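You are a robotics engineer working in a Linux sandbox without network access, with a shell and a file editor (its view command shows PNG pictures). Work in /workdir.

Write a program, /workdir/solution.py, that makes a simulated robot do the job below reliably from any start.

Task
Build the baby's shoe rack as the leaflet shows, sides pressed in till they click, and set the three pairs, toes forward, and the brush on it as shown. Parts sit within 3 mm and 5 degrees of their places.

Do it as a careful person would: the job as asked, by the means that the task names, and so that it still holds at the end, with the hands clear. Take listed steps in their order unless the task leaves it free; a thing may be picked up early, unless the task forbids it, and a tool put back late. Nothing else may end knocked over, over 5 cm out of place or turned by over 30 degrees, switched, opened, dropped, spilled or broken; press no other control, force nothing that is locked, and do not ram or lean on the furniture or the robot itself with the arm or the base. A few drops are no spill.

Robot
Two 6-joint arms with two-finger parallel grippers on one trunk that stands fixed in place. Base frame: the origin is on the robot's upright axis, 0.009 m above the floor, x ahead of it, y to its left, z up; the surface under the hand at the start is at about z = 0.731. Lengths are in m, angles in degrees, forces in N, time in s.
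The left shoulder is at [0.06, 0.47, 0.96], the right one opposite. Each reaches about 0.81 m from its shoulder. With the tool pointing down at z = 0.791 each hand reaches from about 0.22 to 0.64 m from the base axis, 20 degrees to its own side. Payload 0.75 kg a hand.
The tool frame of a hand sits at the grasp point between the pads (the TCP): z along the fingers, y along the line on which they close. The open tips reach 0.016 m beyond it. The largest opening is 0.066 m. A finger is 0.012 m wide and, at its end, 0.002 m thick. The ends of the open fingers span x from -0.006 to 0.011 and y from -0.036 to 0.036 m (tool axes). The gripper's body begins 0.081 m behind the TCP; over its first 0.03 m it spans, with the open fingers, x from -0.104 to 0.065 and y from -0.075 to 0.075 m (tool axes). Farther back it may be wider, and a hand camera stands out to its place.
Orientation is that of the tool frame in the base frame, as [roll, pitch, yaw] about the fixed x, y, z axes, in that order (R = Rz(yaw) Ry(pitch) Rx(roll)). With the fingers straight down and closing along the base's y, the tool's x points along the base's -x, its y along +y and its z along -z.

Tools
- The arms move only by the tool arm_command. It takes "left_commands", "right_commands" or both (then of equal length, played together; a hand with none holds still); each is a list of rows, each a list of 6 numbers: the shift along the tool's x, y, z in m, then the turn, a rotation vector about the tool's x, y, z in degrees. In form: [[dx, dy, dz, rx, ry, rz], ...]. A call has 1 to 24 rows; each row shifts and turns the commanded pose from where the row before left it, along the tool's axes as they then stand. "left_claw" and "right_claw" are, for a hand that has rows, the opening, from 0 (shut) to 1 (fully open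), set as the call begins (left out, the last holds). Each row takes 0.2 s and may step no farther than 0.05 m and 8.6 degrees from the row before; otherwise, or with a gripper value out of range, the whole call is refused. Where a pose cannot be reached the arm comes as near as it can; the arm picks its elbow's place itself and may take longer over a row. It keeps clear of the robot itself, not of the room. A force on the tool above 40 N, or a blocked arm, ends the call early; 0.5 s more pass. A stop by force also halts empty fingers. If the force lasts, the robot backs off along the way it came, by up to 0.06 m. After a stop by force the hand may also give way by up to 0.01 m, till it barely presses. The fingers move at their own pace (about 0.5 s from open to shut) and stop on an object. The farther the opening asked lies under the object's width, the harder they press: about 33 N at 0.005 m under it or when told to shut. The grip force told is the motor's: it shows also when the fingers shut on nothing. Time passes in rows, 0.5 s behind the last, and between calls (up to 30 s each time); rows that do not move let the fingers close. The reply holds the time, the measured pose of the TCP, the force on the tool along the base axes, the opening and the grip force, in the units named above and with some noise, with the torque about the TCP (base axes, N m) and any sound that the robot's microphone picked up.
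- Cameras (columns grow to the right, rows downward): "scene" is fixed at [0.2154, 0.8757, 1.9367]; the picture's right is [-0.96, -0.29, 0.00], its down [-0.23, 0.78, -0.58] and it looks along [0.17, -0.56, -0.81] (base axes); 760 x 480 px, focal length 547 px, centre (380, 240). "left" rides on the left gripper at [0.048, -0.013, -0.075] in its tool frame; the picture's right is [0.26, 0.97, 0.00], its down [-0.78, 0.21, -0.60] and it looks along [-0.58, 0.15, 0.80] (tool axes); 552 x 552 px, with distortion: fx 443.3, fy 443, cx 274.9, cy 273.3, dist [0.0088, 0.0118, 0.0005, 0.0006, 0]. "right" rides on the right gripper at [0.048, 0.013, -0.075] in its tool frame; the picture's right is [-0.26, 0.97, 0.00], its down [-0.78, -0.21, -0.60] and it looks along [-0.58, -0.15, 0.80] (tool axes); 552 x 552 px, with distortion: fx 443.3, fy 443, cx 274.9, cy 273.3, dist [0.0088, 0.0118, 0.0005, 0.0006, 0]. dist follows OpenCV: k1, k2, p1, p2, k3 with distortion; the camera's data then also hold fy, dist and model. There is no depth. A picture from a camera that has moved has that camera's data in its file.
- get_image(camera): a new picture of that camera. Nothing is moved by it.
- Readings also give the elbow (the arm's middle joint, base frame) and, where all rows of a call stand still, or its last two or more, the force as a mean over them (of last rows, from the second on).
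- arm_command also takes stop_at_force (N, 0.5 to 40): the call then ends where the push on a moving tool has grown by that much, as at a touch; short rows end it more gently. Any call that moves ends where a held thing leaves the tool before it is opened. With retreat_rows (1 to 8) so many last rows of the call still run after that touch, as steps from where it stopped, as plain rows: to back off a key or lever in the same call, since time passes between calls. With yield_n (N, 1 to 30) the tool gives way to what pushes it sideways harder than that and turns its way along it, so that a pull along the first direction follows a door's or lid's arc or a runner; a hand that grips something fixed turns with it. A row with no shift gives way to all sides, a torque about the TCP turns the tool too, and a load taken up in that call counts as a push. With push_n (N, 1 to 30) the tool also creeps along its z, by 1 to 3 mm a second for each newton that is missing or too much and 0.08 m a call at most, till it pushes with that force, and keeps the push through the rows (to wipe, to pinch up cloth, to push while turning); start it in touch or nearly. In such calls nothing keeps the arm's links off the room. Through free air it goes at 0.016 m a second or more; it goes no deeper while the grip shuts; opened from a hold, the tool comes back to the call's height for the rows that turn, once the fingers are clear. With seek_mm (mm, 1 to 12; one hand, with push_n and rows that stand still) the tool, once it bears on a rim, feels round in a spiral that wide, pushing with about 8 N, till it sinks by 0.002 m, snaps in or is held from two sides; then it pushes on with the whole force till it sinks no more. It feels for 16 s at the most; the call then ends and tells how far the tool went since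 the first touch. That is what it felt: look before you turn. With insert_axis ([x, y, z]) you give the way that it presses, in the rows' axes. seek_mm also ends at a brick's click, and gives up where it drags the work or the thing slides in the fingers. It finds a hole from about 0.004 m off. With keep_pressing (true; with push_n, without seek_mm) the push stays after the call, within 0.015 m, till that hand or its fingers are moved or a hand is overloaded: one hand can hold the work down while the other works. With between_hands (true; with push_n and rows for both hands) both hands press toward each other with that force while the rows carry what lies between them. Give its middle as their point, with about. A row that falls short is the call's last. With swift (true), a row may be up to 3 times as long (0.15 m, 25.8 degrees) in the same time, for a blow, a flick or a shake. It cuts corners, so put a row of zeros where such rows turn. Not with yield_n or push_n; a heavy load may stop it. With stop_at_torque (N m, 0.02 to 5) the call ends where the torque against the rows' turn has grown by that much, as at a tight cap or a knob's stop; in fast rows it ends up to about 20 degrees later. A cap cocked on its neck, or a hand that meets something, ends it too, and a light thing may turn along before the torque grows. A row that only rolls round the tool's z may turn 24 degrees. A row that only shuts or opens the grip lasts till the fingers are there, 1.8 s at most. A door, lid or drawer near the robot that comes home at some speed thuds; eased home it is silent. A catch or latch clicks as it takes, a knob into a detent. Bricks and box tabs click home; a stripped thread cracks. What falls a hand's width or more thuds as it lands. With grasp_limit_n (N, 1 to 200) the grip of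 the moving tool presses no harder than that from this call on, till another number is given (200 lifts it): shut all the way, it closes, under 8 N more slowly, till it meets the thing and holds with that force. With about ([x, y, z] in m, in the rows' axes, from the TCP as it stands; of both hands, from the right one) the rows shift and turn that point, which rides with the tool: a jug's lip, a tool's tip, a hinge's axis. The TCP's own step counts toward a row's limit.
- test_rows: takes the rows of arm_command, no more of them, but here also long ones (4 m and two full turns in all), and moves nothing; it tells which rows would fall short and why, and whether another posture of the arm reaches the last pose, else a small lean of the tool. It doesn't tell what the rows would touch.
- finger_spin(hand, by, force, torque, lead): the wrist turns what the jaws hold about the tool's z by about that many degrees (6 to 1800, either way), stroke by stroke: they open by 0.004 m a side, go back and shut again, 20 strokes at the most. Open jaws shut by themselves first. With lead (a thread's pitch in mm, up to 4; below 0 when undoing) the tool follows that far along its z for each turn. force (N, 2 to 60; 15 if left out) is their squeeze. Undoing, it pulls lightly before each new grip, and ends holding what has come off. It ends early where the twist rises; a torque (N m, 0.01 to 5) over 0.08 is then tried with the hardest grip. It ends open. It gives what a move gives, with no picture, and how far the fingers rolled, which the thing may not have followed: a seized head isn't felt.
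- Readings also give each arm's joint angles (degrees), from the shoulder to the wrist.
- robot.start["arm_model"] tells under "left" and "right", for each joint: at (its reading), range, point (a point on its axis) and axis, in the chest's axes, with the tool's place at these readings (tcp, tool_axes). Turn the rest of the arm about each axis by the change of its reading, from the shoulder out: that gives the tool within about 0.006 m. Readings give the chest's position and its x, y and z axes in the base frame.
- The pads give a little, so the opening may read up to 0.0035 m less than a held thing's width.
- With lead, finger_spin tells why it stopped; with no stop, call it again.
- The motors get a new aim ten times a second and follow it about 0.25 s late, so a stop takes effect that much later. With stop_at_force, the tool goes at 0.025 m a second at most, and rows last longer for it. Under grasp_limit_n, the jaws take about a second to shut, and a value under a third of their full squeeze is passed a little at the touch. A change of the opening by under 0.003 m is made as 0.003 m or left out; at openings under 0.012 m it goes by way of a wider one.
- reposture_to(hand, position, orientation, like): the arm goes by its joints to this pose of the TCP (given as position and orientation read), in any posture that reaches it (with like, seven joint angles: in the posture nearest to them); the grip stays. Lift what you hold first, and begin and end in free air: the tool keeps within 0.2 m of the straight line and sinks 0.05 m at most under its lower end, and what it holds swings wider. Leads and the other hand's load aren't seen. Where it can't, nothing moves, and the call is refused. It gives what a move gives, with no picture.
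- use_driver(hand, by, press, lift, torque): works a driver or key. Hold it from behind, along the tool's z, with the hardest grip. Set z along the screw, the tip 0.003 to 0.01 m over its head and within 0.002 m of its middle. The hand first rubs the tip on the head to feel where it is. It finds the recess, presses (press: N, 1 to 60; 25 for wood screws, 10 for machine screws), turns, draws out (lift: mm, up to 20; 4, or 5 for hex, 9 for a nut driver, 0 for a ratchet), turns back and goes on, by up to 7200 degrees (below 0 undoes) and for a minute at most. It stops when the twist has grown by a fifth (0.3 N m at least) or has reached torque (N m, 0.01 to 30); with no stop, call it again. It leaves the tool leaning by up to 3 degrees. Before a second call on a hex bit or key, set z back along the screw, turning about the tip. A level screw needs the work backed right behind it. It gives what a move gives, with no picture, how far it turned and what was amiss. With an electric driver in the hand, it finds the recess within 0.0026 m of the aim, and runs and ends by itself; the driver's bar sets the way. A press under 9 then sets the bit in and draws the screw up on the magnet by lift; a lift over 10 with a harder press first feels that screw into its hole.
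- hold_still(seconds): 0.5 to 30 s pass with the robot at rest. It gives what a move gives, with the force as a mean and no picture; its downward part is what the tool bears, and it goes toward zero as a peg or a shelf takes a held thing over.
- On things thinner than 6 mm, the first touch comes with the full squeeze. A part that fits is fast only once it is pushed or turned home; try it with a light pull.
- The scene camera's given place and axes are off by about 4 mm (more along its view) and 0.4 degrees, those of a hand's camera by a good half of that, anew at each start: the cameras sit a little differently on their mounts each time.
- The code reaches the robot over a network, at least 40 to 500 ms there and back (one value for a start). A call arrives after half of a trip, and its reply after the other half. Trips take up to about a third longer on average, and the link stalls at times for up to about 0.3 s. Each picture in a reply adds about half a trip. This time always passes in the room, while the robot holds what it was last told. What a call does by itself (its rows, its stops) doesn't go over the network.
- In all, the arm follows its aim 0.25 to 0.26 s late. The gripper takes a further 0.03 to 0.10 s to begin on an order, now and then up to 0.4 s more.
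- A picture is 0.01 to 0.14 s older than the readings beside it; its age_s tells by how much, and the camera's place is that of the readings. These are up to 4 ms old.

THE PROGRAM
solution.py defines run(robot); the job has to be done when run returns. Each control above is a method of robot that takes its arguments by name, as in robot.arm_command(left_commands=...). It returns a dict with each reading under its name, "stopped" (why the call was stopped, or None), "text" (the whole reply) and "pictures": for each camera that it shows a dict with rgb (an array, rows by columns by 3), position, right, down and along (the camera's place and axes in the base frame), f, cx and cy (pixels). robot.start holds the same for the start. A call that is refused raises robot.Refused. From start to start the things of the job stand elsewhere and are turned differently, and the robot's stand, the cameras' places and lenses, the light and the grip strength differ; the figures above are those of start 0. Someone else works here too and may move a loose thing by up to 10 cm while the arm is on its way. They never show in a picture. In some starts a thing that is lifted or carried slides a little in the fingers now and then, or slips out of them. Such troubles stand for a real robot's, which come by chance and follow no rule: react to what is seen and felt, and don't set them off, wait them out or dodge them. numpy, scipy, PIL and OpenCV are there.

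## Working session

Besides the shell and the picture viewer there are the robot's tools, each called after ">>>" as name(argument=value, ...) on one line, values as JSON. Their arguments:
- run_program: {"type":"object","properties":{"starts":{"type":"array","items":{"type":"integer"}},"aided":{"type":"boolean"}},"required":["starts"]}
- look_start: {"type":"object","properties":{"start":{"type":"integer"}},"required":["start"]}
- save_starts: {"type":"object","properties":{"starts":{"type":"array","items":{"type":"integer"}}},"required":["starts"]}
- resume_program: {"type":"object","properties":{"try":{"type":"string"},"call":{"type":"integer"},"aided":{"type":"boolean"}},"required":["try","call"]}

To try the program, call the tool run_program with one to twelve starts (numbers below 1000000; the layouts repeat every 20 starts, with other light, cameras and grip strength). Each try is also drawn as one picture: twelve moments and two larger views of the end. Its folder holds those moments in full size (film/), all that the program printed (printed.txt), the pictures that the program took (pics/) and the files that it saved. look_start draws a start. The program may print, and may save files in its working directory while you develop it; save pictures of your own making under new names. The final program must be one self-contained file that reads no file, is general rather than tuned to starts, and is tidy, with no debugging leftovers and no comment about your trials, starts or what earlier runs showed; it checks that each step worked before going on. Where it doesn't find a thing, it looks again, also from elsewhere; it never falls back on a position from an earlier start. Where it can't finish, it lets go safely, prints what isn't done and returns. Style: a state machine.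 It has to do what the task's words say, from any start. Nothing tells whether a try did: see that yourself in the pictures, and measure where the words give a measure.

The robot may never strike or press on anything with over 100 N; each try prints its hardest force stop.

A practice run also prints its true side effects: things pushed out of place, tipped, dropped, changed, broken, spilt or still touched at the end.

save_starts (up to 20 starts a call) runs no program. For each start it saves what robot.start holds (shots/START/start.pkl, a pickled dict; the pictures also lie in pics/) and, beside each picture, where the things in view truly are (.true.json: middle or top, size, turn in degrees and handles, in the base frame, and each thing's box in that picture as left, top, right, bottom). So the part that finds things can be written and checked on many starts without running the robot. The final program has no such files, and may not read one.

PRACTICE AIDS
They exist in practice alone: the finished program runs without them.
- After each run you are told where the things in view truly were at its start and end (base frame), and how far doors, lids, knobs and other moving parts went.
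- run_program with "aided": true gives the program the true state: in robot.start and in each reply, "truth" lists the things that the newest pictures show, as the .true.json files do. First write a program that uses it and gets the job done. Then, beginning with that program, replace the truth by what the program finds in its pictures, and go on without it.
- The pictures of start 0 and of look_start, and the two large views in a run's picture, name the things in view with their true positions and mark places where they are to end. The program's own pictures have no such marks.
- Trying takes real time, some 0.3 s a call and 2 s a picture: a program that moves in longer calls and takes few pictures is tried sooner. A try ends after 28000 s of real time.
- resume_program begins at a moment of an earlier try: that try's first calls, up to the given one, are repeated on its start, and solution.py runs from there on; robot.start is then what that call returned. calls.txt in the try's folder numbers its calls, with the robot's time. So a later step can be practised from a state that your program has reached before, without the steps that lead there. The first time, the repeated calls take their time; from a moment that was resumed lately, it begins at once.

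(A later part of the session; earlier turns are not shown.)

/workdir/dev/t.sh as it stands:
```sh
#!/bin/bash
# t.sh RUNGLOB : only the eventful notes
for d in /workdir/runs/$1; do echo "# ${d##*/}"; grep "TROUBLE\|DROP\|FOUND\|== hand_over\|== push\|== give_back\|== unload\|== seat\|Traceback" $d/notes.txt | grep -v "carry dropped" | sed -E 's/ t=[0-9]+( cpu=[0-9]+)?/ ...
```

>>> run_program(starts=[240,242,244,246,250,251,253,254,255,256,257,259], aided=true)

```text
start 240: the program ran to its end; ended at 2021 s after 1169 calls; force stops 0; side effects: none; picture: runs/044_start240/film.png
truly, at the start (base frame, m): rack plinth middle [0.389, 0.115, 0.739], turned -92.0 degrees; rack slat middle [0.304, 0.421, 0.739], turned -96.0 degrees; rack slat middle [0.343, 0.398, 0.739], turned -94.0 degrees; rack slat middle [0.424, 0.385, 0.739], turned -93.0 degrees; heel rail middle [0.385, 0.395, 0.747], turned -94.0 degrees; rack slat middle [0.461, 0.385, 0.739], turned -93.0 degrees; rack slat middle [0.502, 0.401, 0.739], turned -93.0 degrees; rack slat middle [0.602, 0.113, 0.739], turned 107.0 degrees; heel rail middle [0.558, 0.384, 0.747], turned -96.0 degrees; pram shoe middle [0.587, -0.361, 0.745], turned 11.0 degrees; pram shoe middle [0.647, -0.098, 0.745], turned -31.0 degrees; pram shoe middle [0.293, -0.204, 0.745], turned 88.0 degrees; pram shoe middle [0.386, -0.382, 0.745], turned -161.0 degrees; pram shoe middle [0.413, -0.251, 0.745], turned -174.0 degrees; pram shoe middle [0.547, -0.2, 0.745], turned 96.0 degrees; small shoe brush middle [0.501, -0.386, 0.744], turned 141.0 degrees
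truly, at the end (base frame, m): rack plinth middle [0.389, 0.115, 0.739], turned -92.0 degrees; rack slat middle [0.279, 0.119, 0.768], turned 88.0 degrees; rack slat middle [0.311, 0.118, 0.768], turned 87.0 degrees; rack slat middle [0.343, 0.116, 0.768], turned 87.0 degrees; heel rail middle [0.375, 0.115, 0.776], turned -92.0 degrees; rack slat middle [0.441, 0.112, 0.823], turned 87.0 degrees; rack slat middle [0.409, 0.113, 0.823], turned 87.0 degrees; rack slat middle [0.473, 0.111, 0.823], turned 88.0 degrees; heel rail middle [0.504, 0.109, 0.831], turned -92.0 degrees; pram shoe middle [0.315, 0.188, 0.79], turned 87.0 degrees; pram shoe middle [0.314, 0.145, 0.79], turned 87.0 degrees; pram shoe middle [0.311, 0.09, 0.79], turned 87.0 degrees; pram shoe middle [0.308, 0.046, 0.79], turned 88.0 degrees; pram shoe middle [0.445, 0.183, 0.845], turned 87.0 degrees; pram shoe middle [0.444, 0.14, 0.845], turned 88.0 degrees; small shoe brush middle [0.437, 0.061, 0.844], turned 88.0 degrees
The rack is built and filled.
placed 17 moves 26 troubles 2

start 242: the program ran to its end; ended at 1570 s after 975 calls; force stops 0; side effects: none; picture: runs/044_start242/film.png
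truly, at the start (base frame, m): rack plinth middle [0.405, 0.022, 0.758], turned -82.0 degrees; rack slat middle [0.234, 0.328, 0.758], turned -79.0 degrees; rack slat middle [0.297, 0.294, 0.758], turned -86.0 degrees; rack slat middle [0.382, 0.333, 0.758], turned -88.0 degrees; heel rail middle [0.333, 0.321, 0.766], turned -86.0 degrees; rack slat middle [0.42, 0.342, 0.758], turned -87.0 degrees; rack slat middle [0.571, 0.353, 0.758], turned 93.0 degrees; rack slat middle [0.522, 0.331, 0.758], turned -83.0 degrees; heel rail middle [0.475, 0.328, 0.766], turned -88.0 degrees; pram shoe middle [0.608, -0.26, 0.763], turned 89.0 degrees; pram shoe middle [0.591, -0.328, 0.763], turned 96.0 degrees; pram shoe middle [0.304, -0.196, 0.763], turned 96.0 degrees; pram shoe middle [0.318, -0.383, 0.763], turned 116.0 degrees; pram shoe middle [0.637, -0.437, 0.763], turned 135.0 degrees; pram shoe middle [0.467, -0.419, 0.763], turned 69.0 degrees; small shoe brush middle [0.629, -0.001, 0.763], turned 106.0 degrees
truly, at the end (base frame, m): rack plinth middle [0.405, 0.022, 0.758], turned -82.0 degrees; rack slat middle [0.359, 0.015, 0.787], turned -82.0 degrees; rack slat middle [0.296, 0.006, 0.787], turned 98.0 degrees; rack slat middle [0.488, 0.033, 0.842], turned -82.0 degrees; heel rail middle [0.391, 0.02, 0.795], turned -82.0 degrees; rack slat middle [0.456, 0.029, 0.842], turned -82.0 degrees; rack slat middle [0.328, 0.01, 0.787], turned -82.0 degrees; rack slat middle [0.424, 0.024, 0.842], turned -82.0 degrees; heel rail middle [0.52, 0.038, 0.85], turned -82.0 degrees; pram shoe middle [0.32, 0.082, 0.809], turned 98.0 degrees; pram shoe middle [0.324, 0.04, 0.809], turned 98.0 degrees; pram shoe middle [0.333, -0.015, 0.809], turned 97.0 degrees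; pram shoe middle [0.34, -0.06, 0.809], turned 99.0 degrees; pram shoe middle [0.447, 0.099, 0.864], turned 98.0 degrees; pram shoe middle [0.454, 0.056, 0.864], turned 98.0 degrees; small shoe brush middle [0.463, -0.02, 0.863], turned 98.0 degrees
The rack is built and filled.
placed 17 moves 21 troubles 0

start 244: the program ran to its end; ended at 2004 s after 1124 calls; force stops 0; side effects: none; picture: runs/044_start244/film.png
truly, at the start (base frame, m): rack plinth middle [0.395, 0.039, 0.748], turned -98.0 degrees; rack slat middle [0.319, 0.352, 0.748], turned -104.0 degrees; rack slat middle [0.373, 0.351, 0.748], turned -97.0 degrees; rack slat middle [0.456, 0.34, 0.748], turned -97.0 degrees; heel rail middle [0.419, 0.336, 0.756], turned -99.0 degrees; rack slat middle [0.499, 0.409, 0.748], turned -98.0 degrees; rack slat middle [0.534, 0.311, 0.748], turned -99.0 degrees; rack slat middle [0.647, 0.273, 0.748], turned 73.0 degrees; heel rail middle [0.585, 0.326, 0.756], turned -92.0 degrees; pram shoe middle [0.388, -0.424, 0.754], turned 5.0 degrees; pram shoe middle [0.554, -0.358, 0.754], turned -44.0 degrees; pram shoe middle [0.283, -0.238, 0.754], turned 86.0 degrees; pram shoe middle [0.279, -0.382, 0.754], turned -22.0 degrees; pram shoe middle [0.41, -0.246, 0.754], turned 87.0 degrees; pram shoe middle [0.411, -0.312, 0.754], turned 78.0 degrees; small shoe brush middle [0.615, 0.039, 0.753], turned 141.0 degrees
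truly, at the end (base frame, m): rack plinth middle [0.395, 0.039, 0.748], turned -98.0 degrees; rack slat middle [0.318, 0.049, 0.777], turned 82.0 degrees; rack slat middle [0.287, 0.053, 0.777], turned 82.0 degrees; rack slat middle [0.447, 0.032, 0.832], turned 82.0 degrees; heel rail middle [0.51, 0.023, 0.84], turned -98.0 degrees; rack slat middle [0.35, 0.045, 0.777], turned 82.0 degrees; rack slat middle [0.415, 0.036, 0.832], turned -98.0 degrees; rack slat middle [0.479, 0.028, 0.832], turned 82.0 degrees; heel rail middle [0.382, 0.041, 0.785], turned -98.0 degrees; pram shoe middle [0.329, 0.12, 0.799], turned 82.0 degrees; pram shoe middle [0.323, 0.076, 0.799], turned 82.0 degrees; pram shoe middle [0.316, 0.022, 0.799], turned 83.0 degrees; pram shoe middle [0.31, -0.021, 0.799], turned 83.0 degrees; pram shoe middle [0.457, 0.103, 0.854], turned 82.0 degrees; pram shoe middle [0.451, 0.06, 0.854], turned 82.0 degrees; small shoe brush middle [0.44, -0.016, 0.853], turned 82.0 degrees
The rack is built and filled.
placed 17 moves 23 troubles 0

start 246: the program ran to its end; ended at 2364 s after 1134 calls; force stops 0; side effects: none; picture: runs/044_start246/film.png
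truly, at the start (base frame, m): rack plinth middle [0.44, 0.016, 0.752], turned -81.0 degrees; rack slat middle [0.228, 0.302, 0.752], turned -85.0 degrees; rack slat middle [0.289, 0.282, 0.752], turned -86.0 degrees; rack slat middle [0.37, 0.336, 0.752], turned -82.0 degrees; heel rail middle [0.332, 0.286, 0.76], turned -83.0 degrees; rack slat middle [0.627, 0.303, 0.752], turned 88.0 degrees; rack slat middle [0.423, 0.309, 0.752], turned -91.0 degrees; rack slat middle [0.537, 0.352, 0.752], turned -88.0 degrees; heel rail middle [0.487, 0.358, 0.76], turned -83.0 degrees; pram shoe middle [0.629, -0.275, 0.758], turned 100.0 degrees; pram shoe middle [0.675, -0.382, 0.758], turned 106.0 degrees; pram shoe middle [0.35, -0.277, 0.758], turned 93.0 degrees; pram shoe middle [0.357, -0.355, 0.758], turned -96.0 degrees; pram shoe middle [0.524, -0.47, 0.758], turned 93.0 degrees; pram shoe middle [0.478, -0.297, 0.758], turned -22.0 degrees; small shoe brush middle [0.663, -0.162, 0.757], turned -51.0 degrees
truly, at the end (base frame, m): rack plinth middle [0.44, 0.016, 0.752], turned -81.0 degrees; rack slat middle [0.395, 0.009, 0.781], turned 99.0 degrees; rack slat middle [0.491, 0.024, 0.836], turned 99.0 degrees; rack slat middle [0.523, 0.029, 0.836], turned 99.0 degrees; heel rail middle [0.426, 0.014, 0.789], turned -81.0 degrees; rack slat middle [0.46, 0.019, 0.836], turned 99.0 degrees; rack slat middle [0.363, 0.004, 0.781], turned -81.0 degrees; rack slat middle [0.331, -0.001, 0.781], turned 99.0 degrees; heel rail middle [0.555, 0.034, 0.844], turned -81.0 degrees; pram shoe middle [0.353, 0.076, 0.803], turned 98.0 degrees; pram shoe middle [0.359, 0.031, 0.803], turned 99.0 degrees; pram shoe middle [0.368, -0.022, 0.803], turned 99.0 degrees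; pram shoe middle [0.375, -0.066, 0.803], turned 99.0 degrees; pram shoe middle [0.483, 0.095, 0.858], turned 99.0 degrees; pram shoe middle [0.488, 0.052, 0.858], turned 99.0 degrees; small shoe brush middle [0.499, -0.025, 0.857], turned -82.0 degrees
The rack is built and filled.
placed 17 moves 22 troubles 0

start 250: the program ran to its end; ended at 2337 s after 1241 calls; force stops 0; side effects: none; picture: runs/044_start250/film.png
truly, at the start (base frame, m): rack plinth middle [0.377, 0.075, 0.748], turned -84.0 degrees; rack slat middle [0.246, 0.356, 0.748], turned -82.0 degrees; rack slat middle [0.356, 0.357, 0.748], turned -83.0 degrees; heel rail middle [0.323, 0.361, 0.756], turned -83.0 degrees; rack slat middle [0.414, 0.485, 0.748], turned 93.0 degrees; rack slat middle [0.604, 0.275, 0.748], turned 82.0 degrees; rack slat middle [0.519, 0.375, 0.748], turned -82.0 degrees; heel rail middle [0.48, 0.379, 0.756], turned -83.0 degrees; pram shoe middle [0.623, -0.223, 0.754], turned 70.0 degrees; pram shoe middle [0.687, -0.33, 0.754], turned -123.0 degrees; pram shoe middle [0.494, -0.231, 0.754], turned -94.0 degrees; pram shoe middle [0.357, -0.322, 0.754], turned 80.0 degrees; pram shoe middle [0.64, -0.047, 0.754], turned -150.0 degrees; pram shoe middle [0.546, -0.383, 0.754], turned -81.0 degrees; small shoe brush middle [0.592, 0.082, 0.753], turned -122.0 degrees; stepped side middle [0.405, -0.102, 0.792], turned -76.0 degrees
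truly, at the end (base frame, m): rack plinth middle [0.377, 0.075, 0.748], turned -84.0 degrees; rack slat middle [0.331, 0.071, 0.777], turned 96.0 degrees; rack slat middle [0.397, 0.077, 0.832], turned 96.0 degrees; rack slat middle [0.428, 0.08, 0.832], turned 96.0 degrees; heel rail middle [0.363, 0.074, 0.785], turned 96.0 degrees; rack slat middle [0.267, 0.064, 0.777], turned -84.0 degrees; rack slat middle [0.46, 0.083, 0.832], turned 96.0 degrees; rack slat middle [0.299, 0.067, 0.777], turned 96.0 degrees; heel rail middle [0.492, 0.086, 0.84], turned -84.0 degrees; pram shoe middle [0.294, 0.138, 0.799], turned 95.0 degrees; pram shoe middle [0.297, 0.096, 0.799], turned 97.0 degrees; pram shoe middle [0.305, 0.041, 0.799], turned 96.0 degrees; pram shoe middle [0.308, -0.004, 0.799], turned 97.0 degrees; pram shoe middle [0.423, 0.152, 0.854], turned 95.0 degrees; pram shoe middle [0.428, 0.107, 0.854], turned 96.0 degrees; small shoe brush middle [0.433, 0.03, 0.853], turned 95.0 degrees
The rack is built and filled.
placed 17 moves 30 troubles 4

start 251: the program ran to its end; ended at 1784 s after 1072 calls; force stops 0; side effects: none; picture: runs/044_start251/film.png
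truly, at the start (base frame, m): rack plinth middle [0.362, 0.017, 0.754], turned -91.0 degrees; rack slat middle [0.184, 0.331, 0.754], turned -87.0 degrees; rack slat middle [0.219, 0.315, 0.754], turned -89.0 degrees; rack slat middle [0.335, 0.297, 0.754], turned -88.0 degrees; heel rail middle [0.299, 0.317, 0.762], turned -87.0 degrees; rack slat middle [0.375, 0.314, 0.754], turned -84.0 degrees; rack slat middle [0.432, 0.335, 0.754], turned -82.0 degrees; rack slat middle [0.573, 0.231, 0.754], turned -80.0 degrees; heel rail middle [0.498, 0.361, 0.762], turned -90.0 degrees; pram shoe middle [0.671, -0.257, 0.76], turned 96.0 degrees; pram shoe middle [0.507, -0.437, 0.76], turned -101.0 degrees; pram shoe middle [0.573, -0.213, 0.76], turned 176.0 degrees; pram shoe middle [0.29, -0.402, 0.76], turned 97.0 degrees; pram shoe middle [0.331, -0.268, 0.76], turned 88.0 degrees; pram shoe middle [0.416, -0.341, 0.76], turned 85.0 degrees; small shoe brush middle [0.613, -0.06, 0.759], turned -169.0 degrees
truly, at the end (base frame, m): rack plinth middle [0.362, 0.017, 0.754], turned -91.0 degrees; rack slat middle [0.252, 0.019, 0.783], turned -90.0 degrees; rack slat middle [0.284, 0.017, 0.783], turned 89.0 degrees; rack slat middle [0.315, 0.018, 0.783], turned -90.0 degrees; heel rail middle [0.347, 0.018, 0.791], turned -91.0 degrees; rack slat middle [0.382, 0.017, 0.838], turned -91.0 degrees; rack slat middle [0.413, 0.017, 0.838], turned -91.0 degrees; rack slat middle [0.445, 0.017, 0.838], turned -91.0 degrees; heel rail middle [0.477, 0.017, 0.846], turned -91.0 degrees; pram shoe middle [0.284, 0.09, 0.805], turned 89.0 degrees; pram shoe middle [0.287, 0.046, 0.805], turned 90.0 degrees; pram shoe middle [0.285, -0.009, 0.805], turned 90.0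 degrees; pram shoe middle [0.285, -0.053, 0.805], turned 89.0 degrees; pram shoe middle [0.416, 0.087, 0.86], turned 88.0 degrees; pram shoe middle [0.416, 0.044, 0.86], turned 89.0 degrees; small shoe brush middle [0.413, -0.032, 0.859], turned 89.0 degrees
The rack is built and filled.
placed 17 moves 26 troubles 0

start 253: the program ran to its end; ended at 2234 s after 1058 calls; force stops 0; side effects: none; picture: runs/044_start253/film.png
truly, at the start (base frame, m): rack plinth middle [0.428, 0.001, 0.745], turned -85.0 degrees; rack slat middle [0.279, 0.291, 0.745], turned -83.0 degrees; rack slat middle [0.312, 0.28, 0.745], turned -83.0 degrees; rack slat middle [0.401, 0.284, 0.745], turned -83.0 degrees; heel rail middle [0.347, 0.292, 0.753], turned -86.0 degrees; rack slat middle [0.456, 0.303, 0.745], turned -77.0 degrees; rack slat middle [0.63, 0.239, 0.745], turned 101.0 degrees; rack slat middle [0.555, 0.31, 0.745], turned -81.0 degrees; heel rail middle [0.507, 0.301, 0.753], turned -85.0 degrees; pram shoe middle [0.656, -0.327, 0.751], turned 21.0 degrees; pram shoe middle [0.669, -0.13, 0.751], turned 99.0 degrees; pram shoe middle [0.508, -0.463, 0.751], turned 74.0 degrees; pram shoe middle [0.371, -0.416, 0.751], turned 162.0 degrees; pram shoe middle [0.519, -0.289, 0.751], turned 82.0 degrees; pram shoe middle [0.479, -0.38, 0.751], turned 88.0 degrees; small shoe brush middle [0.711, -0.217, 0.75], turned -167.0 degrees
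truly, at the end (base frame, m): rack plinth middle [0.428, 0.001, 0.745], turned -85.0 degrees; rack slat middle [0.48, 0.005, 0.829], turned 95.0 degrees; rack slat middle [0.382, -0.003, 0.774], turned -85.0 degrees; rack slat middle [0.512, 0.007, 0.829], turned -85.0 degrees; heel rail middle [0.414, -0.001, 0.782], turned -85.0 degrees; rack slat middle [0.35, -0.006, 0.774], turned -85.0 degrees; rack slat middle [0.448, 0.002, 0.829], turned 95.0 degrees; rack slat middle [0.318, -0.008, 0.774], turned 95.0 degrees; heel rail middle [0.544, 0.01, 0.837], turned -85.0 degrees; pram shoe middle [0.347, 0.066, 0.796], turned 94.0 degrees; pram shoe middle [0.349, 0.022, 0.796], turned 95.0 degrees; pram shoe middle [0.356, -0.033, 0.796], turned 95.0 degrees; pram shoe middle [0.357, -0.078, 0.796], turned 96.0 degrees; pram shoe middle [0.475, 0.077, 0.851], turned 94.0 degrees; pram shoe middle [0.478, 0.031, 0.851], turned 94.0 degrees; small shoe brush middle [0.483, -0.043, 0.85], turned -85.0 degrees
The rack is built and filled.
placed 17 moves 22 troubles 1

start 254: the program ran to its end; ended at 2196 s after 1224 calls; force stops 0; side effects: none; picture: runs/044_start254/film.png
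truly, at the start (base frame, m): rack plinth middle [0.42, 0.086, 0.74], turned 93.0 degrees; rack slat middle [0.216, 0.377, 0.74], turned -86.0 degrees; rack slat middle [0.267, 0.372, 0.74], turned -90.0 degrees; rack slat middle [0.349, 0.383, 0.74], turned -90.0 degrees; heel rail middle [0.307, 0.369, 0.748], turned -88.0 degrees; rack slat middle [0.558, 0.46, 0.74], turned -85.0 degrees; rack slat middle [0.609, 0.401, 0.74], turned -86.0 degrees; rack slat middle [0.503, 0.428, 0.74], turned -86.0 degrees; heel rail middle [0.439, 0.445, 0.748], turned -96.0 degrees; pram shoe middle [0.701, -0.195, 0.746], turned -103.0 degrees; pram shoe middle [0.483, -0.259, 0.746], turned -92.0 degrees; pram shoe middle [0.349, -0.247, 0.746], turned 99.0 degrees; pram shoe middle [0.279, -0.311, 0.746], turned 94.0 degrees; pram shoe middle [0.619, -0.357, 0.746], turned 47.0 degrees; pram shoe middle [0.391, -0.42, 0.746], turned -14.0 degrees; small shoe brush middle [0.578, -0.114, 0.745], turned -62.0 degrees
truly, at the end (base frame, m): rack plinth middle [0.42, 0.087, 0.74], turned 93.0 degrees; rack slat middle [0.401, 0.086, 0.824], turned -87.0 degrees; rack slat middle [0.466, 0.089, 0.769], turned -87.0 degrees; rack slat middle [0.337, 0.082, 0.824], turned -87.0 degrees; heel rail middle [0.305, 0.08, 0.832], turned -87.0 degrees; rack slat middle [0.499, 0.091, 0.769], turned -87.0 degrees; rack slat middle [0.53, 0.093, 0.769], turned -87.0 degrees; rack slat middle [0.369, 0.084, 0.824], turned -87.0 degrees; heel rail middle [0.434, 0.088, 0.777], turned -87.0 degrees; pram shoe middle [0.502, 0.02, 0.791], turned -87.0 degrees; pram shoe middle [0.499, 0.062, 0.791], turned -87.0 degrees; pram shoe middle [0.496, 0.118, 0.791], turned -88.0 degrees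; pram shoe middle [0.493, 0.163, 0.791], turned -87.0 degrees; pram shoe middle [0.371, 0.012, 0.846], turned -86.0 degrees; pram shoe middle [0.369, 0.057, 0.846], turned -86.0 degrees; small shoe brush middle [0.366, 0.133, 0.845], turned -86.0 degrees
The rack is built and filled.
placed 17 moves 26 troubles 1

start 255: the program ran to its end; ended at 2417 s after 1367 calls; force stops 0; side effects: none; picture: runs/044_start255/film.png
truly, at the start (base frame, m): rack plinth middle [0.369, 0.109, 0.748], turned -91.0 degrees; rack slat middle [0.265, 0.391, 0.748], turned -86.0 degrees; rack slat middle [0.327, 0.416, 0.748], turned -94.0 degrees; rack slat middle [0.41, 0.443, 0.748], turned -94.0 degrees; heel rail middle [0.364, 0.409, 0.756], turned -93.0 degrees; rack slat middle [0.45, 0.432, 0.748], turned -96.0 degrees; rack slat middle [0.489, 0.401, 0.748], turned -93.0 degrees; rack slat middle [0.583, 0.337, 0.748], turned -98.0 degrees; heel rail middle [0.528, 0.394, 0.756], turned -90.0 degrees; pram shoe middle [0.302, -0.358, 0.753], turned 55.0 degrees; pram shoe middle [0.622, -0.339, 0.753], turned 120.0 degrees; pram shoe middle [0.283, -0.179, 0.753], turned 87.0 degrees; pram shoe middle [0.297, -0.242, 0.753], turned 83.0 degrees; pram shoe middle [0.58, -0.18, 0.753], turned 134.0 degrees; pram shoe middle [0.453, -0.319, 0.753], turned 40.0 degrees; small shoe brush middle [0.589, -0.026, 0.753], turned -131.0 degrees
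truly, at the end (base frame, m): rack plinth middle [0.368, 0.109, 0.748], turned -91.0 degrees; rack slat middle [0.322, 0.111, 0.777], turned 89.0 degrees; rack slat middle [0.388, 0.109, 0.832], turned 89.0 degrees; rack slat middle [0.452, 0.108, 0.832], turned 89.0 degrees; heel rail middle [0.354, 0.11, 0.785], turned 89.0 degrees; rack slat middle [0.42, 0.108, 0.832], turned 89.0 degrees; rack slat middle [0.258, 0.111, 0.777], turned 89.0 degrees; rack slat middle [0.29, 0.111, 0.777], turned 89.0 degrees; heel rail middle [0.484, 0.108, 0.84], turned -91.0 degrees; pram shoe middle [0.293, 0.183, 0.799], turned 89.0 degrees; pram shoe middle [0.292, 0.138, 0.799], turned 90.0 degrees; pram shoe middle [0.291, 0.084, 0.799], turned 89.0 degrees; pram shoe middle [0.291, 0.039, 0.799], turned 88.0 degrees; pram shoe middle [0.423, 0.179, 0.854], turned 88.0 degrees; pram shoe middle [0.422, 0.137, 0.854], turned 89.0 degrees; small shoe brush middle [0.418, 0.058, 0.853], turned -91.0 degrees
The rack is built and filled.
placed 17 moves 32 troubles 5

start 256: the program ran to its end; ended at 1821 s after 1065 calls; force stops 0; side effects: none; picture: runs/044_start256/film.png
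truly, at the start (base frame, m): rack plinth middle [0.437, 0.019, 0.746], turned -98.0 degrees; rack slat middle [0.331, 0.364, 0.746], turned -96.0 degrees; rack slat middle [0.366, 0.324, 0.746], turned -95.0 degrees; rack slat middle [0.456, 0.321, 0.746], turned -97.0 degrees; heel rail middle [0.425, 0.358, 0.754], turned -96.0 degrees; rack slat middle [0.506, 0.325, 0.746], turned -98.0 degrees; rack slat middle [0.54, 0.31, 0.746], turned -97.0 degrees; rack slat middle [0.64, 0.378, 0.746], turned 91.0 degrees; heel rail middle [0.576, 0.308, 0.754], turned -99.0 degrees; pram shoe middle [0.614, -0.298, 0.752], turned -91.0 degrees; pram shoe middle [0.422, -0.443, 0.752], turned 93.0 degrees; pram shoe middle [0.336, -0.28, 0.752], turned 70.0 degrees; pram shoe middle [0.256, -0.467, 0.752], turned -54.0 degrees; pram shoe middle [0.486, -0.365, 0.752], turned 85.0 degrees; pram shoe middle [0.334, -0.35, 0.752], turned -103.0 degrees; small shoe brush middle [0.665, -0.07, 0.751], turned 133.0 degrees
truly, at the end (base frame, m): rack plinth middle [0.437, 0.019, 0.746], turned -98.0 degrees; rack slat middle [0.521, 0.008, 0.83], turned -98.0 degrees; rack slat middle [0.36, 0.03, 0.775], turned 82.0 degrees; rack slat middle [0.457, 0.016, 0.83], turned -98.0 degrees; heel rail middle [0.423, 0.021, 0.783], turned -98.0 degrees; rack slat middle [0.328, 0.034, 0.775], turned 82.0 degrees; rack slat middle [0.489, 0.012, 0.83], turned -98.0 degrees; rack slat middle [0.391, 0.026, 0.775], turned 82.0 degrees; heel rail middle [0.553, 0.003, 0.838], turned -98.0 degrees; pram shoe middle [0.371, 0.101, 0.797], turned 81.0 degrees; pram shoe middle [0.367, 0.058, 0.797], turned 82.0 degrees; pram shoe middle [0.36, 0.002, 0.797], turned 82.0 degrees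; pram shoe middle [0.352, -0.041, 0.797], turned 84.0 degrees; pram shoe middle [0.501, 0.083, 0.852], turned 81.0 degrees; pram shoe middle [0.495, 0.039, 0.852], turned 82.0 degrees; small shoe brush middle [0.482, -0.036, 0.851], turned 82.0 degrees
The rack is built and filled.
placed 17 moves 25 troubles 1

start 257: the program ran to its end; ended at 1849 s after 1127 calls; force stops 0; side effects: none; picture: runs/044_start257/film.png
truly, at the start (base frame, m): rack plinth middle [0.421, 0.087, 0.753], turned -92.0 degrees; rack slat middle [0.299, 0.363, 0.753], turned -96.0 degrees; rack slat middle [0.348, 0.409, 0.753], turned -93.0 degrees; rack slat middle [0.434, 0.397, 0.753], turned -93.0 degrees; heel rail middle [0.395, 0.369, 0.761], turned 88.0 degrees; rack slat middle [0.472, 0.384, 0.753], turned -92.0 degrees; rack slat middle [0.524, 0.411, 0.753], turned -92.0 degrees; rack slat middle [0.625, 0.378, 0.753], turned -89.0 degrees; heel rail middle [0.556, 0.38, 0.761], turned -92.0 degrees; pram shoe middle [0.617, -0.242, 0.759], turned 117.0 degrees; pram shoe middle [0.418, -0.392, 0.759], turned 3.0 degrees; pram shoe middle [0.298, -0.207, 0.759], turned 75.0 degrees; pram shoe middle [0.296, -0.309, 0.759], turned 43.0 degrees; pram shoe middle [0.474, -0.26, 0.759], turned 176.0 degrees; pram shoe middle [0.642, 0.032, 0.759], turned 174.0 degrees; small shoe brush middle [0.67, -0.353, 0.758], turned 148.0 degrees
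truly, at the end (base frame, m): rack plinth middle [0.421, 0.087, 0.753], turned -92.0 degrees; rack slat middle [0.505, 0.084, 0.837], turned 88.0 degrees; rack slat middle [0.343, 0.09, 0.782], turned 88.0 degrees; rack slat middle [0.311, 0.091, 0.782], turned 88.0 degrees; heel rail middle [0.407, 0.088, 0.79], turned 88.0 degrees; rack slat middle [0.376, 0.088, 0.782], turned 88.0 degrees; rack slat middle [0.441, 0.087, 0.837], turned 88.0 degrees; rack slat middle [0.473, 0.085, 0.837], turned -92.0 degrees; heel rail middle [0.537, 0.083, 0.845], turned -92.0 degrees; pram shoe middle [0.346, 0.118, 0.804], turned 88.0 degrees; pram shoe middle [0.343, 0.063, 0.804], turned 87.0 degrees; pram shoe middle [0.342, 0.018, 0.804], turned 89.0 degrees; pram shoe middle [0.477, 0.156, 0.859], turned 87.0 degrees; pram shoe middle [0.475, 0.113, 0.859], turned 88.0 degrees; small shoe brush middle [0.472, 0.036, 0.858], turned 87.0 degrees; stepped side middle [0.425, 0.192, 0.798], turned -92.0 degrees
The rack is built and filled.
placed 17 moves 24 troubles 1

start 259: the program ran to its end; ended at 1931 s after 1151 calls; force stops 0; side effects: none; picture: runs/044_start259/film.png
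truly, at the start (base frame, m): rack plinth middle [0.423, 0.033, 0.756], turned -94.0 degrees; rack slat middle [0.238, 0.34, 0.756], turned -92.0 degrees; rack slat middle [0.283, 0.318, 0.756], turned -88.0 degrees; rack slat middle [0.367, 0.322, 0.756], turned -88.0 degrees; heel rail middle [0.325, 0.337, 0.764], turned -91.0 degrees; rack slat middle [0.41, 0.357, 0.756], turned -85.0 degrees; rack slat middle [0.451, 0.325, 0.756], turned -88.0 degrees; rack slat middle [0.6, 0.398, 0.756], turned -80.0 degrees; heel rail middle [0.533, 0.353, 0.764], turned -85.0 degrees; pram shoe middle [0.491, -0.245, 0.762], turned 83.0 degrees; pram shoe middle [0.584, -0.325, 0.762], turned 93.0 degrees; pram shoe middle [0.286, -0.269, 0.762], turned 94.0 degrees; pram shoe middle [0.323, -0.345, 0.762], turned 92.0 degrees; pram shoe middle [0.503, -0.46, 0.762], turned 38.0 degrees; pram shoe middle [0.379, -0.482, 0.762], turned 31.0 degrees; small shoe brush middle [0.632, -0.146, 0.761], turned -27.0 degrees
truly, at the end (base frame, m): rack plinth middle [0.423, 0.033, 0.756], turned -94.0 degrees; rack slat middle [0.313, 0.039, 0.785], turned 87.0 degrees; rack slat middle [0.443, 0.032, 0.84], turned 87.0 degrees; rack slat middle [0.345, 0.037, 0.785], turned 86.0 degrees; heel rail middle [0.409, 0.034, 0.793], turned -93.0 degrees; rack slat middle [0.475, 0.03, 0.84], turned -93.0 degrees; rack slat middle [0.377, 0.036, 0.785], turned 86.0 degrees; rack slat middle [0.507, 0.027, 0.84], turned -94.0 degrees; heel rail middle [0.539, 0.026, 0.848], turned -93.0 degrees; pram shoe middle [0.351, 0.108, 0.807], turned 86.0 degrees; pram shoe middle [0.347, 0.065, 0.807], turned 88.0 degrees; pram shoe middle [0.345, 0.009, 0.807], turned 86.0 degrees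; pram shoe middle [0.341, -0.034, 0.807], turned 88.0 degrees; pram shoe middle [0.481, 0.102, 0.862], turned 85.0 degrees; pram shoe middle [0.478, 0.058, 0.862], turned 87.0 degrees; small shoe brush middle [0.472, -0.02, 0.861], turned -93.0 degrees
The rack is built and filled.
placed 17 moves 27 troubles 1
```

```bash
cd /workdir/dev; python3 ev.py '044*' 2>&1 | tail -40; ./t.sh '044*' 62 | head -120
```

```text
044_start240 placed 17 moves 26 troubles 2 bars 1.0 free 1.7 0.8 0.6 1.5 1.2 0.6 2.2 catch 9 seat 0 search 0 thud 0
044_start242 placed 17 moves 21 troubles 0 bars 0.9 free 1.1 1.9 2.0 1.0 1.6 0.9 0.8 catch 6 seat 0 search 0 thud 0
044_start244 placed 17 moves 23 troubles 0 bars 0.9 free 0.6 0.9 0.8 1.4 1.1 1.3 1.7 catch 2 seat 0 search 1 thud 0
044_start246 placed 17 moves 22 troubles 0 bars 0.6 free 0.8 1.5 1.7 1.2 1.4 0.7 0.5 catch 4 seat 2 search 1 thud 0
044_start250 placed 17 moves 30 troubles 4 bars 0.7 free 1.3 1.2 2.2 0.6 0.4 1.4 0.6 catch 2 seat 0 search 3 thud 0
044_start251 placed 17 moves 26 troubles 0 bars 1.3 free 1.7 1.8 1.0 1.1 2.1 1.3 1.0 catch 0 seat 0 search 1 thud 0
044_start253 placed 17 moves 22 troubles 1 bars 0.6 free 1.1 0.7 2.1 1.0 0.7 2.2 2.2 catch 5 seat 0 search 0 thud 0
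044_start254 placed 17 moves 26 troubles 1 bars 0.8 free 1.4 1.3 1.3 0.4 0.4 1.2 1.0 catch 13 seat 0 search 2 thud 0
044_start255 placed 17 moves 32 troubles 5 bars 0.9 free 0.6 0.8 1.3 0.9 1.6 0.6 1.3 catch 9 seat 0 search 3 thud 0
044_start256 placed 17 moves 25 troubles 1 bars 1.0 free 0.5 1.9 2.5 0.9 1.0 1.2 1.6 catch 2 seat 0 search 1 thud 0
044_start257 placed 17 moves 24 troubles 1 bars 1.2 free 0.6 1.4 0.4 1.2 0.7 1.1 catch 6 seat 0 search 1 thud 0
044_start259 placed 17 moves 27 troubles 1 bars 1.0 free 1.4 1.4 0.7 1.4 0.7 0.5 0.4 catch 2 seat 1 search 1 thud 0
# 044_start240
[124] !insert side doesn't go into its place;[231] !insert side doesn't go into its place;
# 044_start242

# 044_start244
[99] FOUND shoe [288 -226 0 -0 -0 -93] face 0;[105] FOUND shoe [285 -372 0 0 0 158] face 0;
# 044_start246
[97] FOUND shoe [524 -473 0 0 0 -88 ] face 0;[186] seat;[253] seat;
# 044_start250
[80] !pick left arm can't reach;[124] !pick left arm was stopped: held thing left tool; comman;[141] FOUND shoe [656 -33 0 0 0 36 ] face 0;[971] !carry right arm was stopped: held thing left tool; comm;[987] FOUND shoe [391 -273 0 -0 -0 -100] face 0;[1169] !approach brush isn't where it was;[1190] FOUND brush [469 629 0 0 0 29] face 0;
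# 044_start251
[366] push slat 5 left lean-28 roll-13 at[-104 -6 14] cost 9;[399] FOUND slat [190 383 0 -2 -2 96] face 0;[399] push slat 5 left lean-28 roll-13 at[-104 -6 14] cost 10;
# 044_start253
[985] !pick fingers don't get round brush;
# 044_start254
[96] FOUND shoe [613 -354 0 -0 -0 -134] face 0;[102] FOUND shoe [380 -416 0 0 0 165 ] face 0;[423] !approach slat isn't where it was;[446] FOUND slat [510 425 0 1 -1 -86 ] face 0;
# 044_start255
[218] !insert side doesn't go into its place;[420] !carry left arm was stopped: held thing left tool; comma;[437] FOUND slat [403 262 40 -2 -16 -162] face 0;[527] !pick left arm was stopped: held thing left tool; comman;[543] FOUND rail [372 426 8 63 -77 -77] face 1;[543] hand_over rail 11 left lean-0 roll-90 at[0 -2 16] cost 2;[722] !insert rail doesn't go into its place;[968] !pick right arm was stopped: held thing left tool; comma;[987] FOUND shoe [297 -229 0 -0 -0 -97] face 0;
# 044_start256
[487] !pick left arm was stopped: held thing left tool; comman;[504] FOUND rail [574 320 0 -0 -0 -98] face 0;
# 044_start257
[497] !pick slat isn't where it was;[519] FOUND slat [674 377 0 0 0 94] face 0;
# 044_start259
[173] seat;[208] !pick fingers don't get round slat;[274] FOUND slat [405 378 0 0 0 94] face 0;
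```

```bash
cd /workdir; ls; ls src; wc -l src/*; ls runs 2>/dev/null | tail -5
```

```text
dev
pics
runs
shots
solution.py
src
start0
10_geo.py
20_shapes.py
30_filter.py
40_vision.py
50_arm.py
60_room.py
65_search.py
70_motion.py
75_plan.py
80_skills.py
90_job.py
   150 src/10_geo.py
   228 src/20_shapes.py
    80 src/30_filter.py
   257 src/40_vision.py
   205 src/50_arm.py
   346 src/60_room.py
   150 src/65_search.py
   231 src/70_motion.py
   423 src/75_plan.py
   225 src/80_skills.py
   315 src/90_job.py
  2610 total
044_start254
044_start255
044_start256
044_start257
044_start259
```

```bash
cd /workdir/dev; cat ev.py; cat ../src/90_job.py
```

```text
import pickle,sys,glob,numpy as np,re
from scipy.optimize import least_squares
Y=[-110,-78,-46,-14,20,52,84,116];BAR=np.array([[0,y,(29.4,84.4)[i//4]+8*(i%4==3)] for i,y in enumerate(Y)])
SH=np.array([[x+d,y,z] for x,y,z in((-50,-76.5,51.4),(50,-76.5,51.4),(-50,53.5,106.4)) for d in(-22,22)]+[[50,52,105.4]])
for d in [d for a in sys.argv[1:] for d in sorted(glob.glob('/workdir/runs/'+a))]:
    T={}
    try: L=pickle.load(open(d+'/log.pkl','rb'));T=L[-1][2]['truth']
    except Exception: pass
    N=open(d+'/notes.txt').read();s=d[-12:]+' '+open(d+'/printed.txt').read().strip().split('\n')[-1][-60:]
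    P=[t for t in T if 'plinth' in t['name']]
    if P:
        c=np.array(P[0]['centre'])*1e3;pts=lambda ks:np.array([t['centre'] for t in T if any(k in t['name'] for k in ks)]).reshape(-1,3)*1e3
        def loc(p,v): a=np.radians(P[0]['yaw']+v[2]);return (p-c-[*v[:2],0])@np.array([[np.cos(a),-np.sin(a),0],[np.sin(a),np.cos(a),0],[0,0,1]])
        def err(p,G): e=p[:,None]-G;return e[range(len(p)),np.linalg.norm(e,axis=2).argmin(1)]
        v=least_squares(lambda v:np.r_[err(loc(pts(['slat','rail']),v),BAR).ravel(),v*1.5],[0,0,0],loss='cauchy').x
        s+=' bars %.1f'%np.linalg.norm(err(loc(pts(['slat','rail']),v),BAR),axis=1).max()+' free '+' '.join('%.1f'%x for x in np.linalg.norm(err(loc(pts(['shoe']),v),SH),axis=1))
    print(s,'catch',sum(float(x)>2.5 for x in re.findall(r'lowered (\S+)',N)),'seat',N.count('== seat'),'search',N.count('== search'),'thud',N.count('thud'))


# --------------------------------------------------------------------- job

WORK_AREA = (MAP[..., 0] > 195) & (MAP[..., 0] < 770) & (np.abs(MAP[..., 1] - 10) < 550)
SEATED = spread(0.7, 0.7, 2.5, 0.7, 1.5, 0.3)
MOST_MOVES, MOST_TROUBLES, MOST_SEARCHES = 90, 25, 6


class Job:
    """The state machine: each state is a method that returns the name of the next one."""

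    def __init__(self, robot):
        self.room = Room(robot)
        self.views, self.move, self.comeback, self.reviewed = [], None, "start", []
        self.troubles = self.searches = 0

    def open_slots(self):
        """The empty slots of the first step that isn't done."""
        filled = [part.slot for part in self.room.pieces]
        return next(filter(None, ([slot for slot in step if slot not in filled] for step in STEPS)), [])

    def shelved(self):
        """The parts that have been set on the rack."""
        return [part for part in self.room.pieces if part.slot and part.shape not in GUIDED]

    def start(self):
        for arm in self.room.arms:
            arm.reposture(arm.rest)
        self.overview = self.room.shoot(self.room.scene)
        return "find_plinth"

    def find_plinth(self):
        room, views = self.room, []
        room.discover([self.overview], [room.plinth], sigma=LYING * [8, 8, 1, 1, 1, 3])
        while not room.plinth.known and len(views) < 12:
            sweep(room, views, norm(MAP - [420, 30]) < 150 + 30 * len(views), 1)
            room.discover(views[-1:], [room.plinth], sigma=spread(20, 20, 20, 4, 4, 5))
        if not room.plinth.known:
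            raise Trouble("the plinth isn't to be seen")
        pose, doubt = room.plinth.pose, 30 if views else 15
        note("plinth", len(views), pose[:3, 3], heading(pose) / DEG)
        room.plinth.settle(None, shift(*pose[:2, 3]) @ turn(2, heading(pose)), np.zeros(6))
        room.base.blur(spread(doubt, doubt, 0, 0, 0, doubt / 8))
        return "calibrate"

    def calibrate(self):
        room = self.room
        self.views = [view for arm in room.arms for view in calibrate(arm)[2:]]
        room.match(self.overview, room.plinth)
        self.overview.pose = room.scene.frame.pose
        room.discover_leaflet(self.overview)
        note("leaflet", room.leaflet.known, room.leaflet.pose[:3, 3])
        return "survey"

    def survey(self):
        """Looks over the whole table for the things as they were laid out."""
        room = self.room
        views, self.views = sweep(room, self.views, WORK_AREA, 12), []
        if not room.plinth.known:
            room.discover(views, [room.plinth])
        if not room.holder.known:
            room.holder.shape = FULL_HOLDER
            room.discover(views, [room.holder])
            room.holder.shape = HOLDER
            for side, x in zip(room.pieces, (-HOLDER_X, HOLDER_X)) if room.holder.known else ():
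                side.settle(room.holder, shift(x, 0, HOLDER_FLOOR), spread(0.4, 0.6, 0.5, 0.05, 1, 0.1))
        missing = [part for part in room.pieces if not part.known and part.shape is not SIDE]
        for _, group in itertools.groupby(missing, lambda part: (part.shape.name, part.shape.paint)):
            room.discover(views, list(group))
        room.map_table(views)
        note("missing", [i for i, p in enumerate(room.parts) if not p.known])
        return "choose"

    def search(self):
        """Looks for lost parts, which may lie anyhow: round where they were last, or else everywhere."""
        room, area = self.room, self.room.table_area()
        if self.searches % 2 and all(part.home is not None for part in room.missing()):
            area &= np.any([norm(MAP - part.pose[:2, 3]) < 180 for part in room.missing()], 0)
        views = sweep(room, [], area, 14)
        for part in room.missing():
            pose = rough_pose(room, [Novelty(room, view) for view in views], part.shape)
            if pose is not None:
                views += look_round(room, apply(pose, skin(part.shape)))
            relocate(room, views, part)
            for slot in self.open_slots() if part.known and part.shape is not SIDE else ():
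                if slot.shape is part.shape and slot.error(part.relative(room.plinth)[0]) < 2.3:
                    room.fill(slot, part)
            note("FOUND" if part.known else "NOT FOUND", part.shape.name, fmt(to_twist(part.pose)), "face", part.face)
        return "choose"

    def choose(self):
        """Settles what is in doubt, then plans the next move."""
        room = self.room
        for part in [room.plinth] + room.pieces:
            if part.known and part.misses > 1 and part not in room.built()[1:] and not room.holder_of(part):
                if not inspect(room, part, np.inf):
                    part.lose()
        self.searches = self.searches + 1 if room.missing() else 0
        if self.searches > MOST_SEARCHES:
            return "unload"
        if room.missing():
            return "search" if room.plinth.known and room.holder.known else "survey"
        if self.open_slots() in (*STEPS, []) and self.shelved() != self.reviewed:
            return "review"
        if not self.open_slots():
            return "withdraw"
        self.move = move = next(filter(None, moves_toward(room, self.open_slots())), None)
        if not move or sum(part.moves for part in room.pieces) > MOST_MOVES:
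            return "unload"
        move.goal = inverse(room.plinth.pose) @ move.leave.pose
        move.part.moves += 1
        return move.kind if move.take.arm.held else "approach"

    def approach(self):
        part, how = self.move.part, self.move.take
        if not inspect(self.room, part, 0.6, arms=[how.arm], most=2) and part.misses:
            part.misses += 1
            return "choose"
        part.failed_grasps.append(how.grasp)
        hover(part, how)
        return self.move.kind if self.move.kind in ("push", "drag") else "pick"

    def push(self):
        move = self.move
        push_along(move.part, move.take, (move.leave.pose - move.take.pose)[:3, 3])
        move.part.failed_grasps = []
        return "check"

    def drag(self):
        move = self.move
        drag_along(move.part, move.take, move.leave.pose)
        move.part.failed_grasps = []
        return "check"

    def pick(self):
        part, how = self.move.part, self.move.take
        take(part, how)
        lift(how.arm)
        part.failed_grasps, part.setbacks = [], 0
        return self.move.kind

    def hand_over(self):
        """Passes an overturned part to the other hand."""
        room, part, giver = self.room, self.move.part, self.move.take.arm
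        watch_load(giver, [giver.camera], 0.5)
        move = plan_hand_over(room, part)
        if not move:
            raise Trouble("the hands find no place to meet")
        note("meet", move.leave.pose[:3, 3], gdesc(move.get.grasp), move.leave.way, move.get.way, move.cost)
        travel(giver, move.leave.q)
        watch_load(giver, [giver.camera], 0.5)
        inspect(room, part, 1.0, move.get.arm.tool, most=2)
        hover(part, move.get)
        pass_on(part, move.leave, move.get)
        watch_load(move.get.arm, [move.get.arm.camera, giver.camera], 0.5)
        return "choose"

    def adapt(self):
        """Fits the end of the move to the way in which the part has come to lie in the fingers."""
        room, move = self.room, self.move
        goals = [room.plinth.pose @ goal for goal in (move.slot.entries if move.slot else [move.goal])
                 if goal[:3, 0] @ move.goal[:3, 0] > 0]
        leave = best_pair(takes_of(room, move.part), goals, room.obstacles([move.part]))[2]
        if leave:
            move.leave, move.goal = leave, inverse(room.plinth.pose) @ leave.pose

    def carry(self):
        room, move, arm = self.room, self.move, self.move.take.arm
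        watch_load(arm, [arm.camera], 0.5)
        self.adapt()
        clear_way(move.leave)
        travel(arm, arm.joints(shift(z=APPROACH) @ room.plinth.pose @ move.goal @ inverse(move.part.local)))
        watch_load(arm, [arm.camera], 0.5)
        return "insert" if move.slot else "give_back" if move.part.setbacks > 1 else "set_down"

    def set_down(self):
        move, arm = self.move, self.move.take.arm
        put_down(arm, move.goal, 6, 6)
        let_go(arm, move.leave.gap)
        move.part.flatten()
        return "check"

    def give_back(self):
        """Lays down a part that isn't held as thought, to find it afresh."""
        move, arm = self.move, self.move.take.arm
        lower(arm, move.leave.pose)
        let_go(arm, move.leave.gap)
        move.part.lose()
        return "choose"

    def insert(self):
        room, move, part, arm = self.room, self.move, self.move.part, self.move.take.arm
        guided = part.shape in GUIDED
        arm.glide(shift(z=move.slot.depth + 14) @ room.plinth.pose @ move.goal @ inverse(part.local))
        room.observe(arm.camera)
        inspect(room, part, 0.5 if guided else 1.2, room.plinth, most=3)
        note("inspected", fmt(to_twist(arm.grasp.tool @ part.local)), part.scatter(room.plinth))
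        if part.misses > 1 or room.plinth.misses > 1:
            raise Trouble(f"the {part.shape.name} isn't seen over its place")
        self.adapt()
        room.clicked = False
        put_down(arm, move.goal, move.slot.depth, 1.4)
        if part.shape is SIDE:
            press(arm)
        let_go(arm, move.leave.gap)
        if guided:
            part.settle(room.plinth, move.slot.nearest(move.goal), SEATED)
        else:
            part.flatten()
        return "seat" if part.shape is SIDE and not room.clicked else "check"

    def seat(self):
        """Presses a side home that slid through the fingers before it clicked."""
        room, part = self.room, self.move.part
        inspect(room, part, 0.7)
        ways = stances(room, [part.pose], TOOTH_GRASPS, room.obstacles([part]))
        if not ways:
            raise Trouble("the side can't be pressed")
        how = ways[0]
        how.gap = how.grasp.width + 11
        hover(part, how)
        take(part, how)
        how.arm.glide(shift(z=2) @ room.plinth.pose @ self.move.goal @ inverse(part.local), 3)
        press(how.arm)
        let_go(how.arm, how.gap)
        part.settle(room.plinth, self.move.goal, SEATED)
        return "check"

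    def check(self):
        """Looks whether the part lies where it was left, and whether that is near enough to its slot."""
        room, part, slot = self.room, self.move.part, self.move.slot
        seen = [room.observe(arm.camera).fits[part] for arm in room.arms]
        if not any(fit and fit.good for fit in seen) or slot and part.scatter(room.plinth) > 0.9:
            part.known = inspect(room, part, 0.9, room.plinth) or not part.misses
        allowed = 2.7 if part.shape in GUIDED else min(1.6 + 0.2 * part.redos, 2.7)
        if slot and part.shape is SIDE and room.clicked:
            part.known, allowed = True, np.inf
        if slot and part.known and slot.error(part.relative(room.plinth)[0]) < allowed:
            room.fill(slot, part)
        elif slot:
            part.redos += 1
        note("PLACED" if part.slot else "LEFT", part.shape.name, fmt(to_twist(inverse(self.move.goal) @ part.relative(room.plinth)[0])), part.scatter(room.plinth))
        return "choose"

    def review(self):
        """After a step, looks over the rack for anything that was nudged since it was set down."""
        room, shelved = self.room, self.shelved()
        for part in shelved:
            part.blur(LYING * [1.5, 1.5, 1, 1, 1, 2])
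        for part in shelved:
            if part.scatter(room.plinth) > 0.9:
                part.known = inspect(room, part, 0.9, room.plinth) or not part.misses
        for part in shelved:
            allowed = min((2.5 if part in self.reviewed else 1.9) + 0.2 * part.redos, 2.9)
            if part.known and part.slot.error(part.local) > allowed:
                inspect(room, part, 0.5, room.plinth, most=2)
            note("review", part.shape.name, part.known, part.slot.error(part.local), fmt(to_twist(inverse(part.slot.poses[0]) @ part.local)))
            if not part.known or part.slot.error(part.local) > allowed:
                part.slot, part.redos = None, part.redos + 1
        self.reviewed = self.shelved()
        return "choose"

    def recover(self):
        """Gets the hands into free air after a trouble, as far as they can, the empty one first."""
        for arm in sorted(self.room.arms, key=lambda arm: bool(arm.held)):
            for step in (feel_load, get_clear, aim_afresh, make_room):
                with contextlib.suppress(Trouble):
                    step(arm)
        return self.comeback

    def unload(self):
        """Sets down what a hand still holds when the job is given up."""
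        for arm in self.room.arms:
            if arm.held:
                with contextlib.suppress(Trouble):
                    move = plan_parking(self.room, arm.held)
                    if move:
                        travel(arm, arm.joints(shift(z=APPROACH) @ move.leave.pose @ inverse(arm.held.local)))
                with contextlib.suppress(Trouble):
                    lower(arm, shift(z=-arm.held.pose[2, 3]) @ arm.held.pose)
                let_go(arm, arm.gap + 8)
        return "withdraw"

    def withdraw(self):
        """Takes both arms to rest; one that finds the other in its way gets a second turn."""
        for arm in 2 * self.room.arms:
            with contextlib.suppress(Trouble):
                if arm.target is not arm.rest:
                    travel(arm, arm.rest)
        return "report"

    def report(self):
        filled = [part.slot for part in self.room.pieces]
        left = [slot.shape.name for step in STEPS for slot in step if slot not in filled]
        print(f"Not done; not in place: {', '.join(left)}." if left else "The rack is built and filled.")

    def after_trouble(self, state):
        """The state to go on with when one has failed."""
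        if state in ("unload", "withdraw"):
            return "withdraw" if state == "unload" else "report"
        if state != "recover":
            self.comeback = state if state in ("start", "find_plinth", "calibrate") else "choose"
        self.troubles += 1
        return "recover" if self.troubles < MOST_TROUBLES else "unload"


def run(robot):
    job, state = Job(robot), "start"
    while state:
        try:
            state = getattr(job, state)()
        except (Trouble, ArithmeticError, LookupError, ValueError, cv2.error) as trouble:
            print(f"{state}: {trouble}")
            state = job.after_trouble(state)
```

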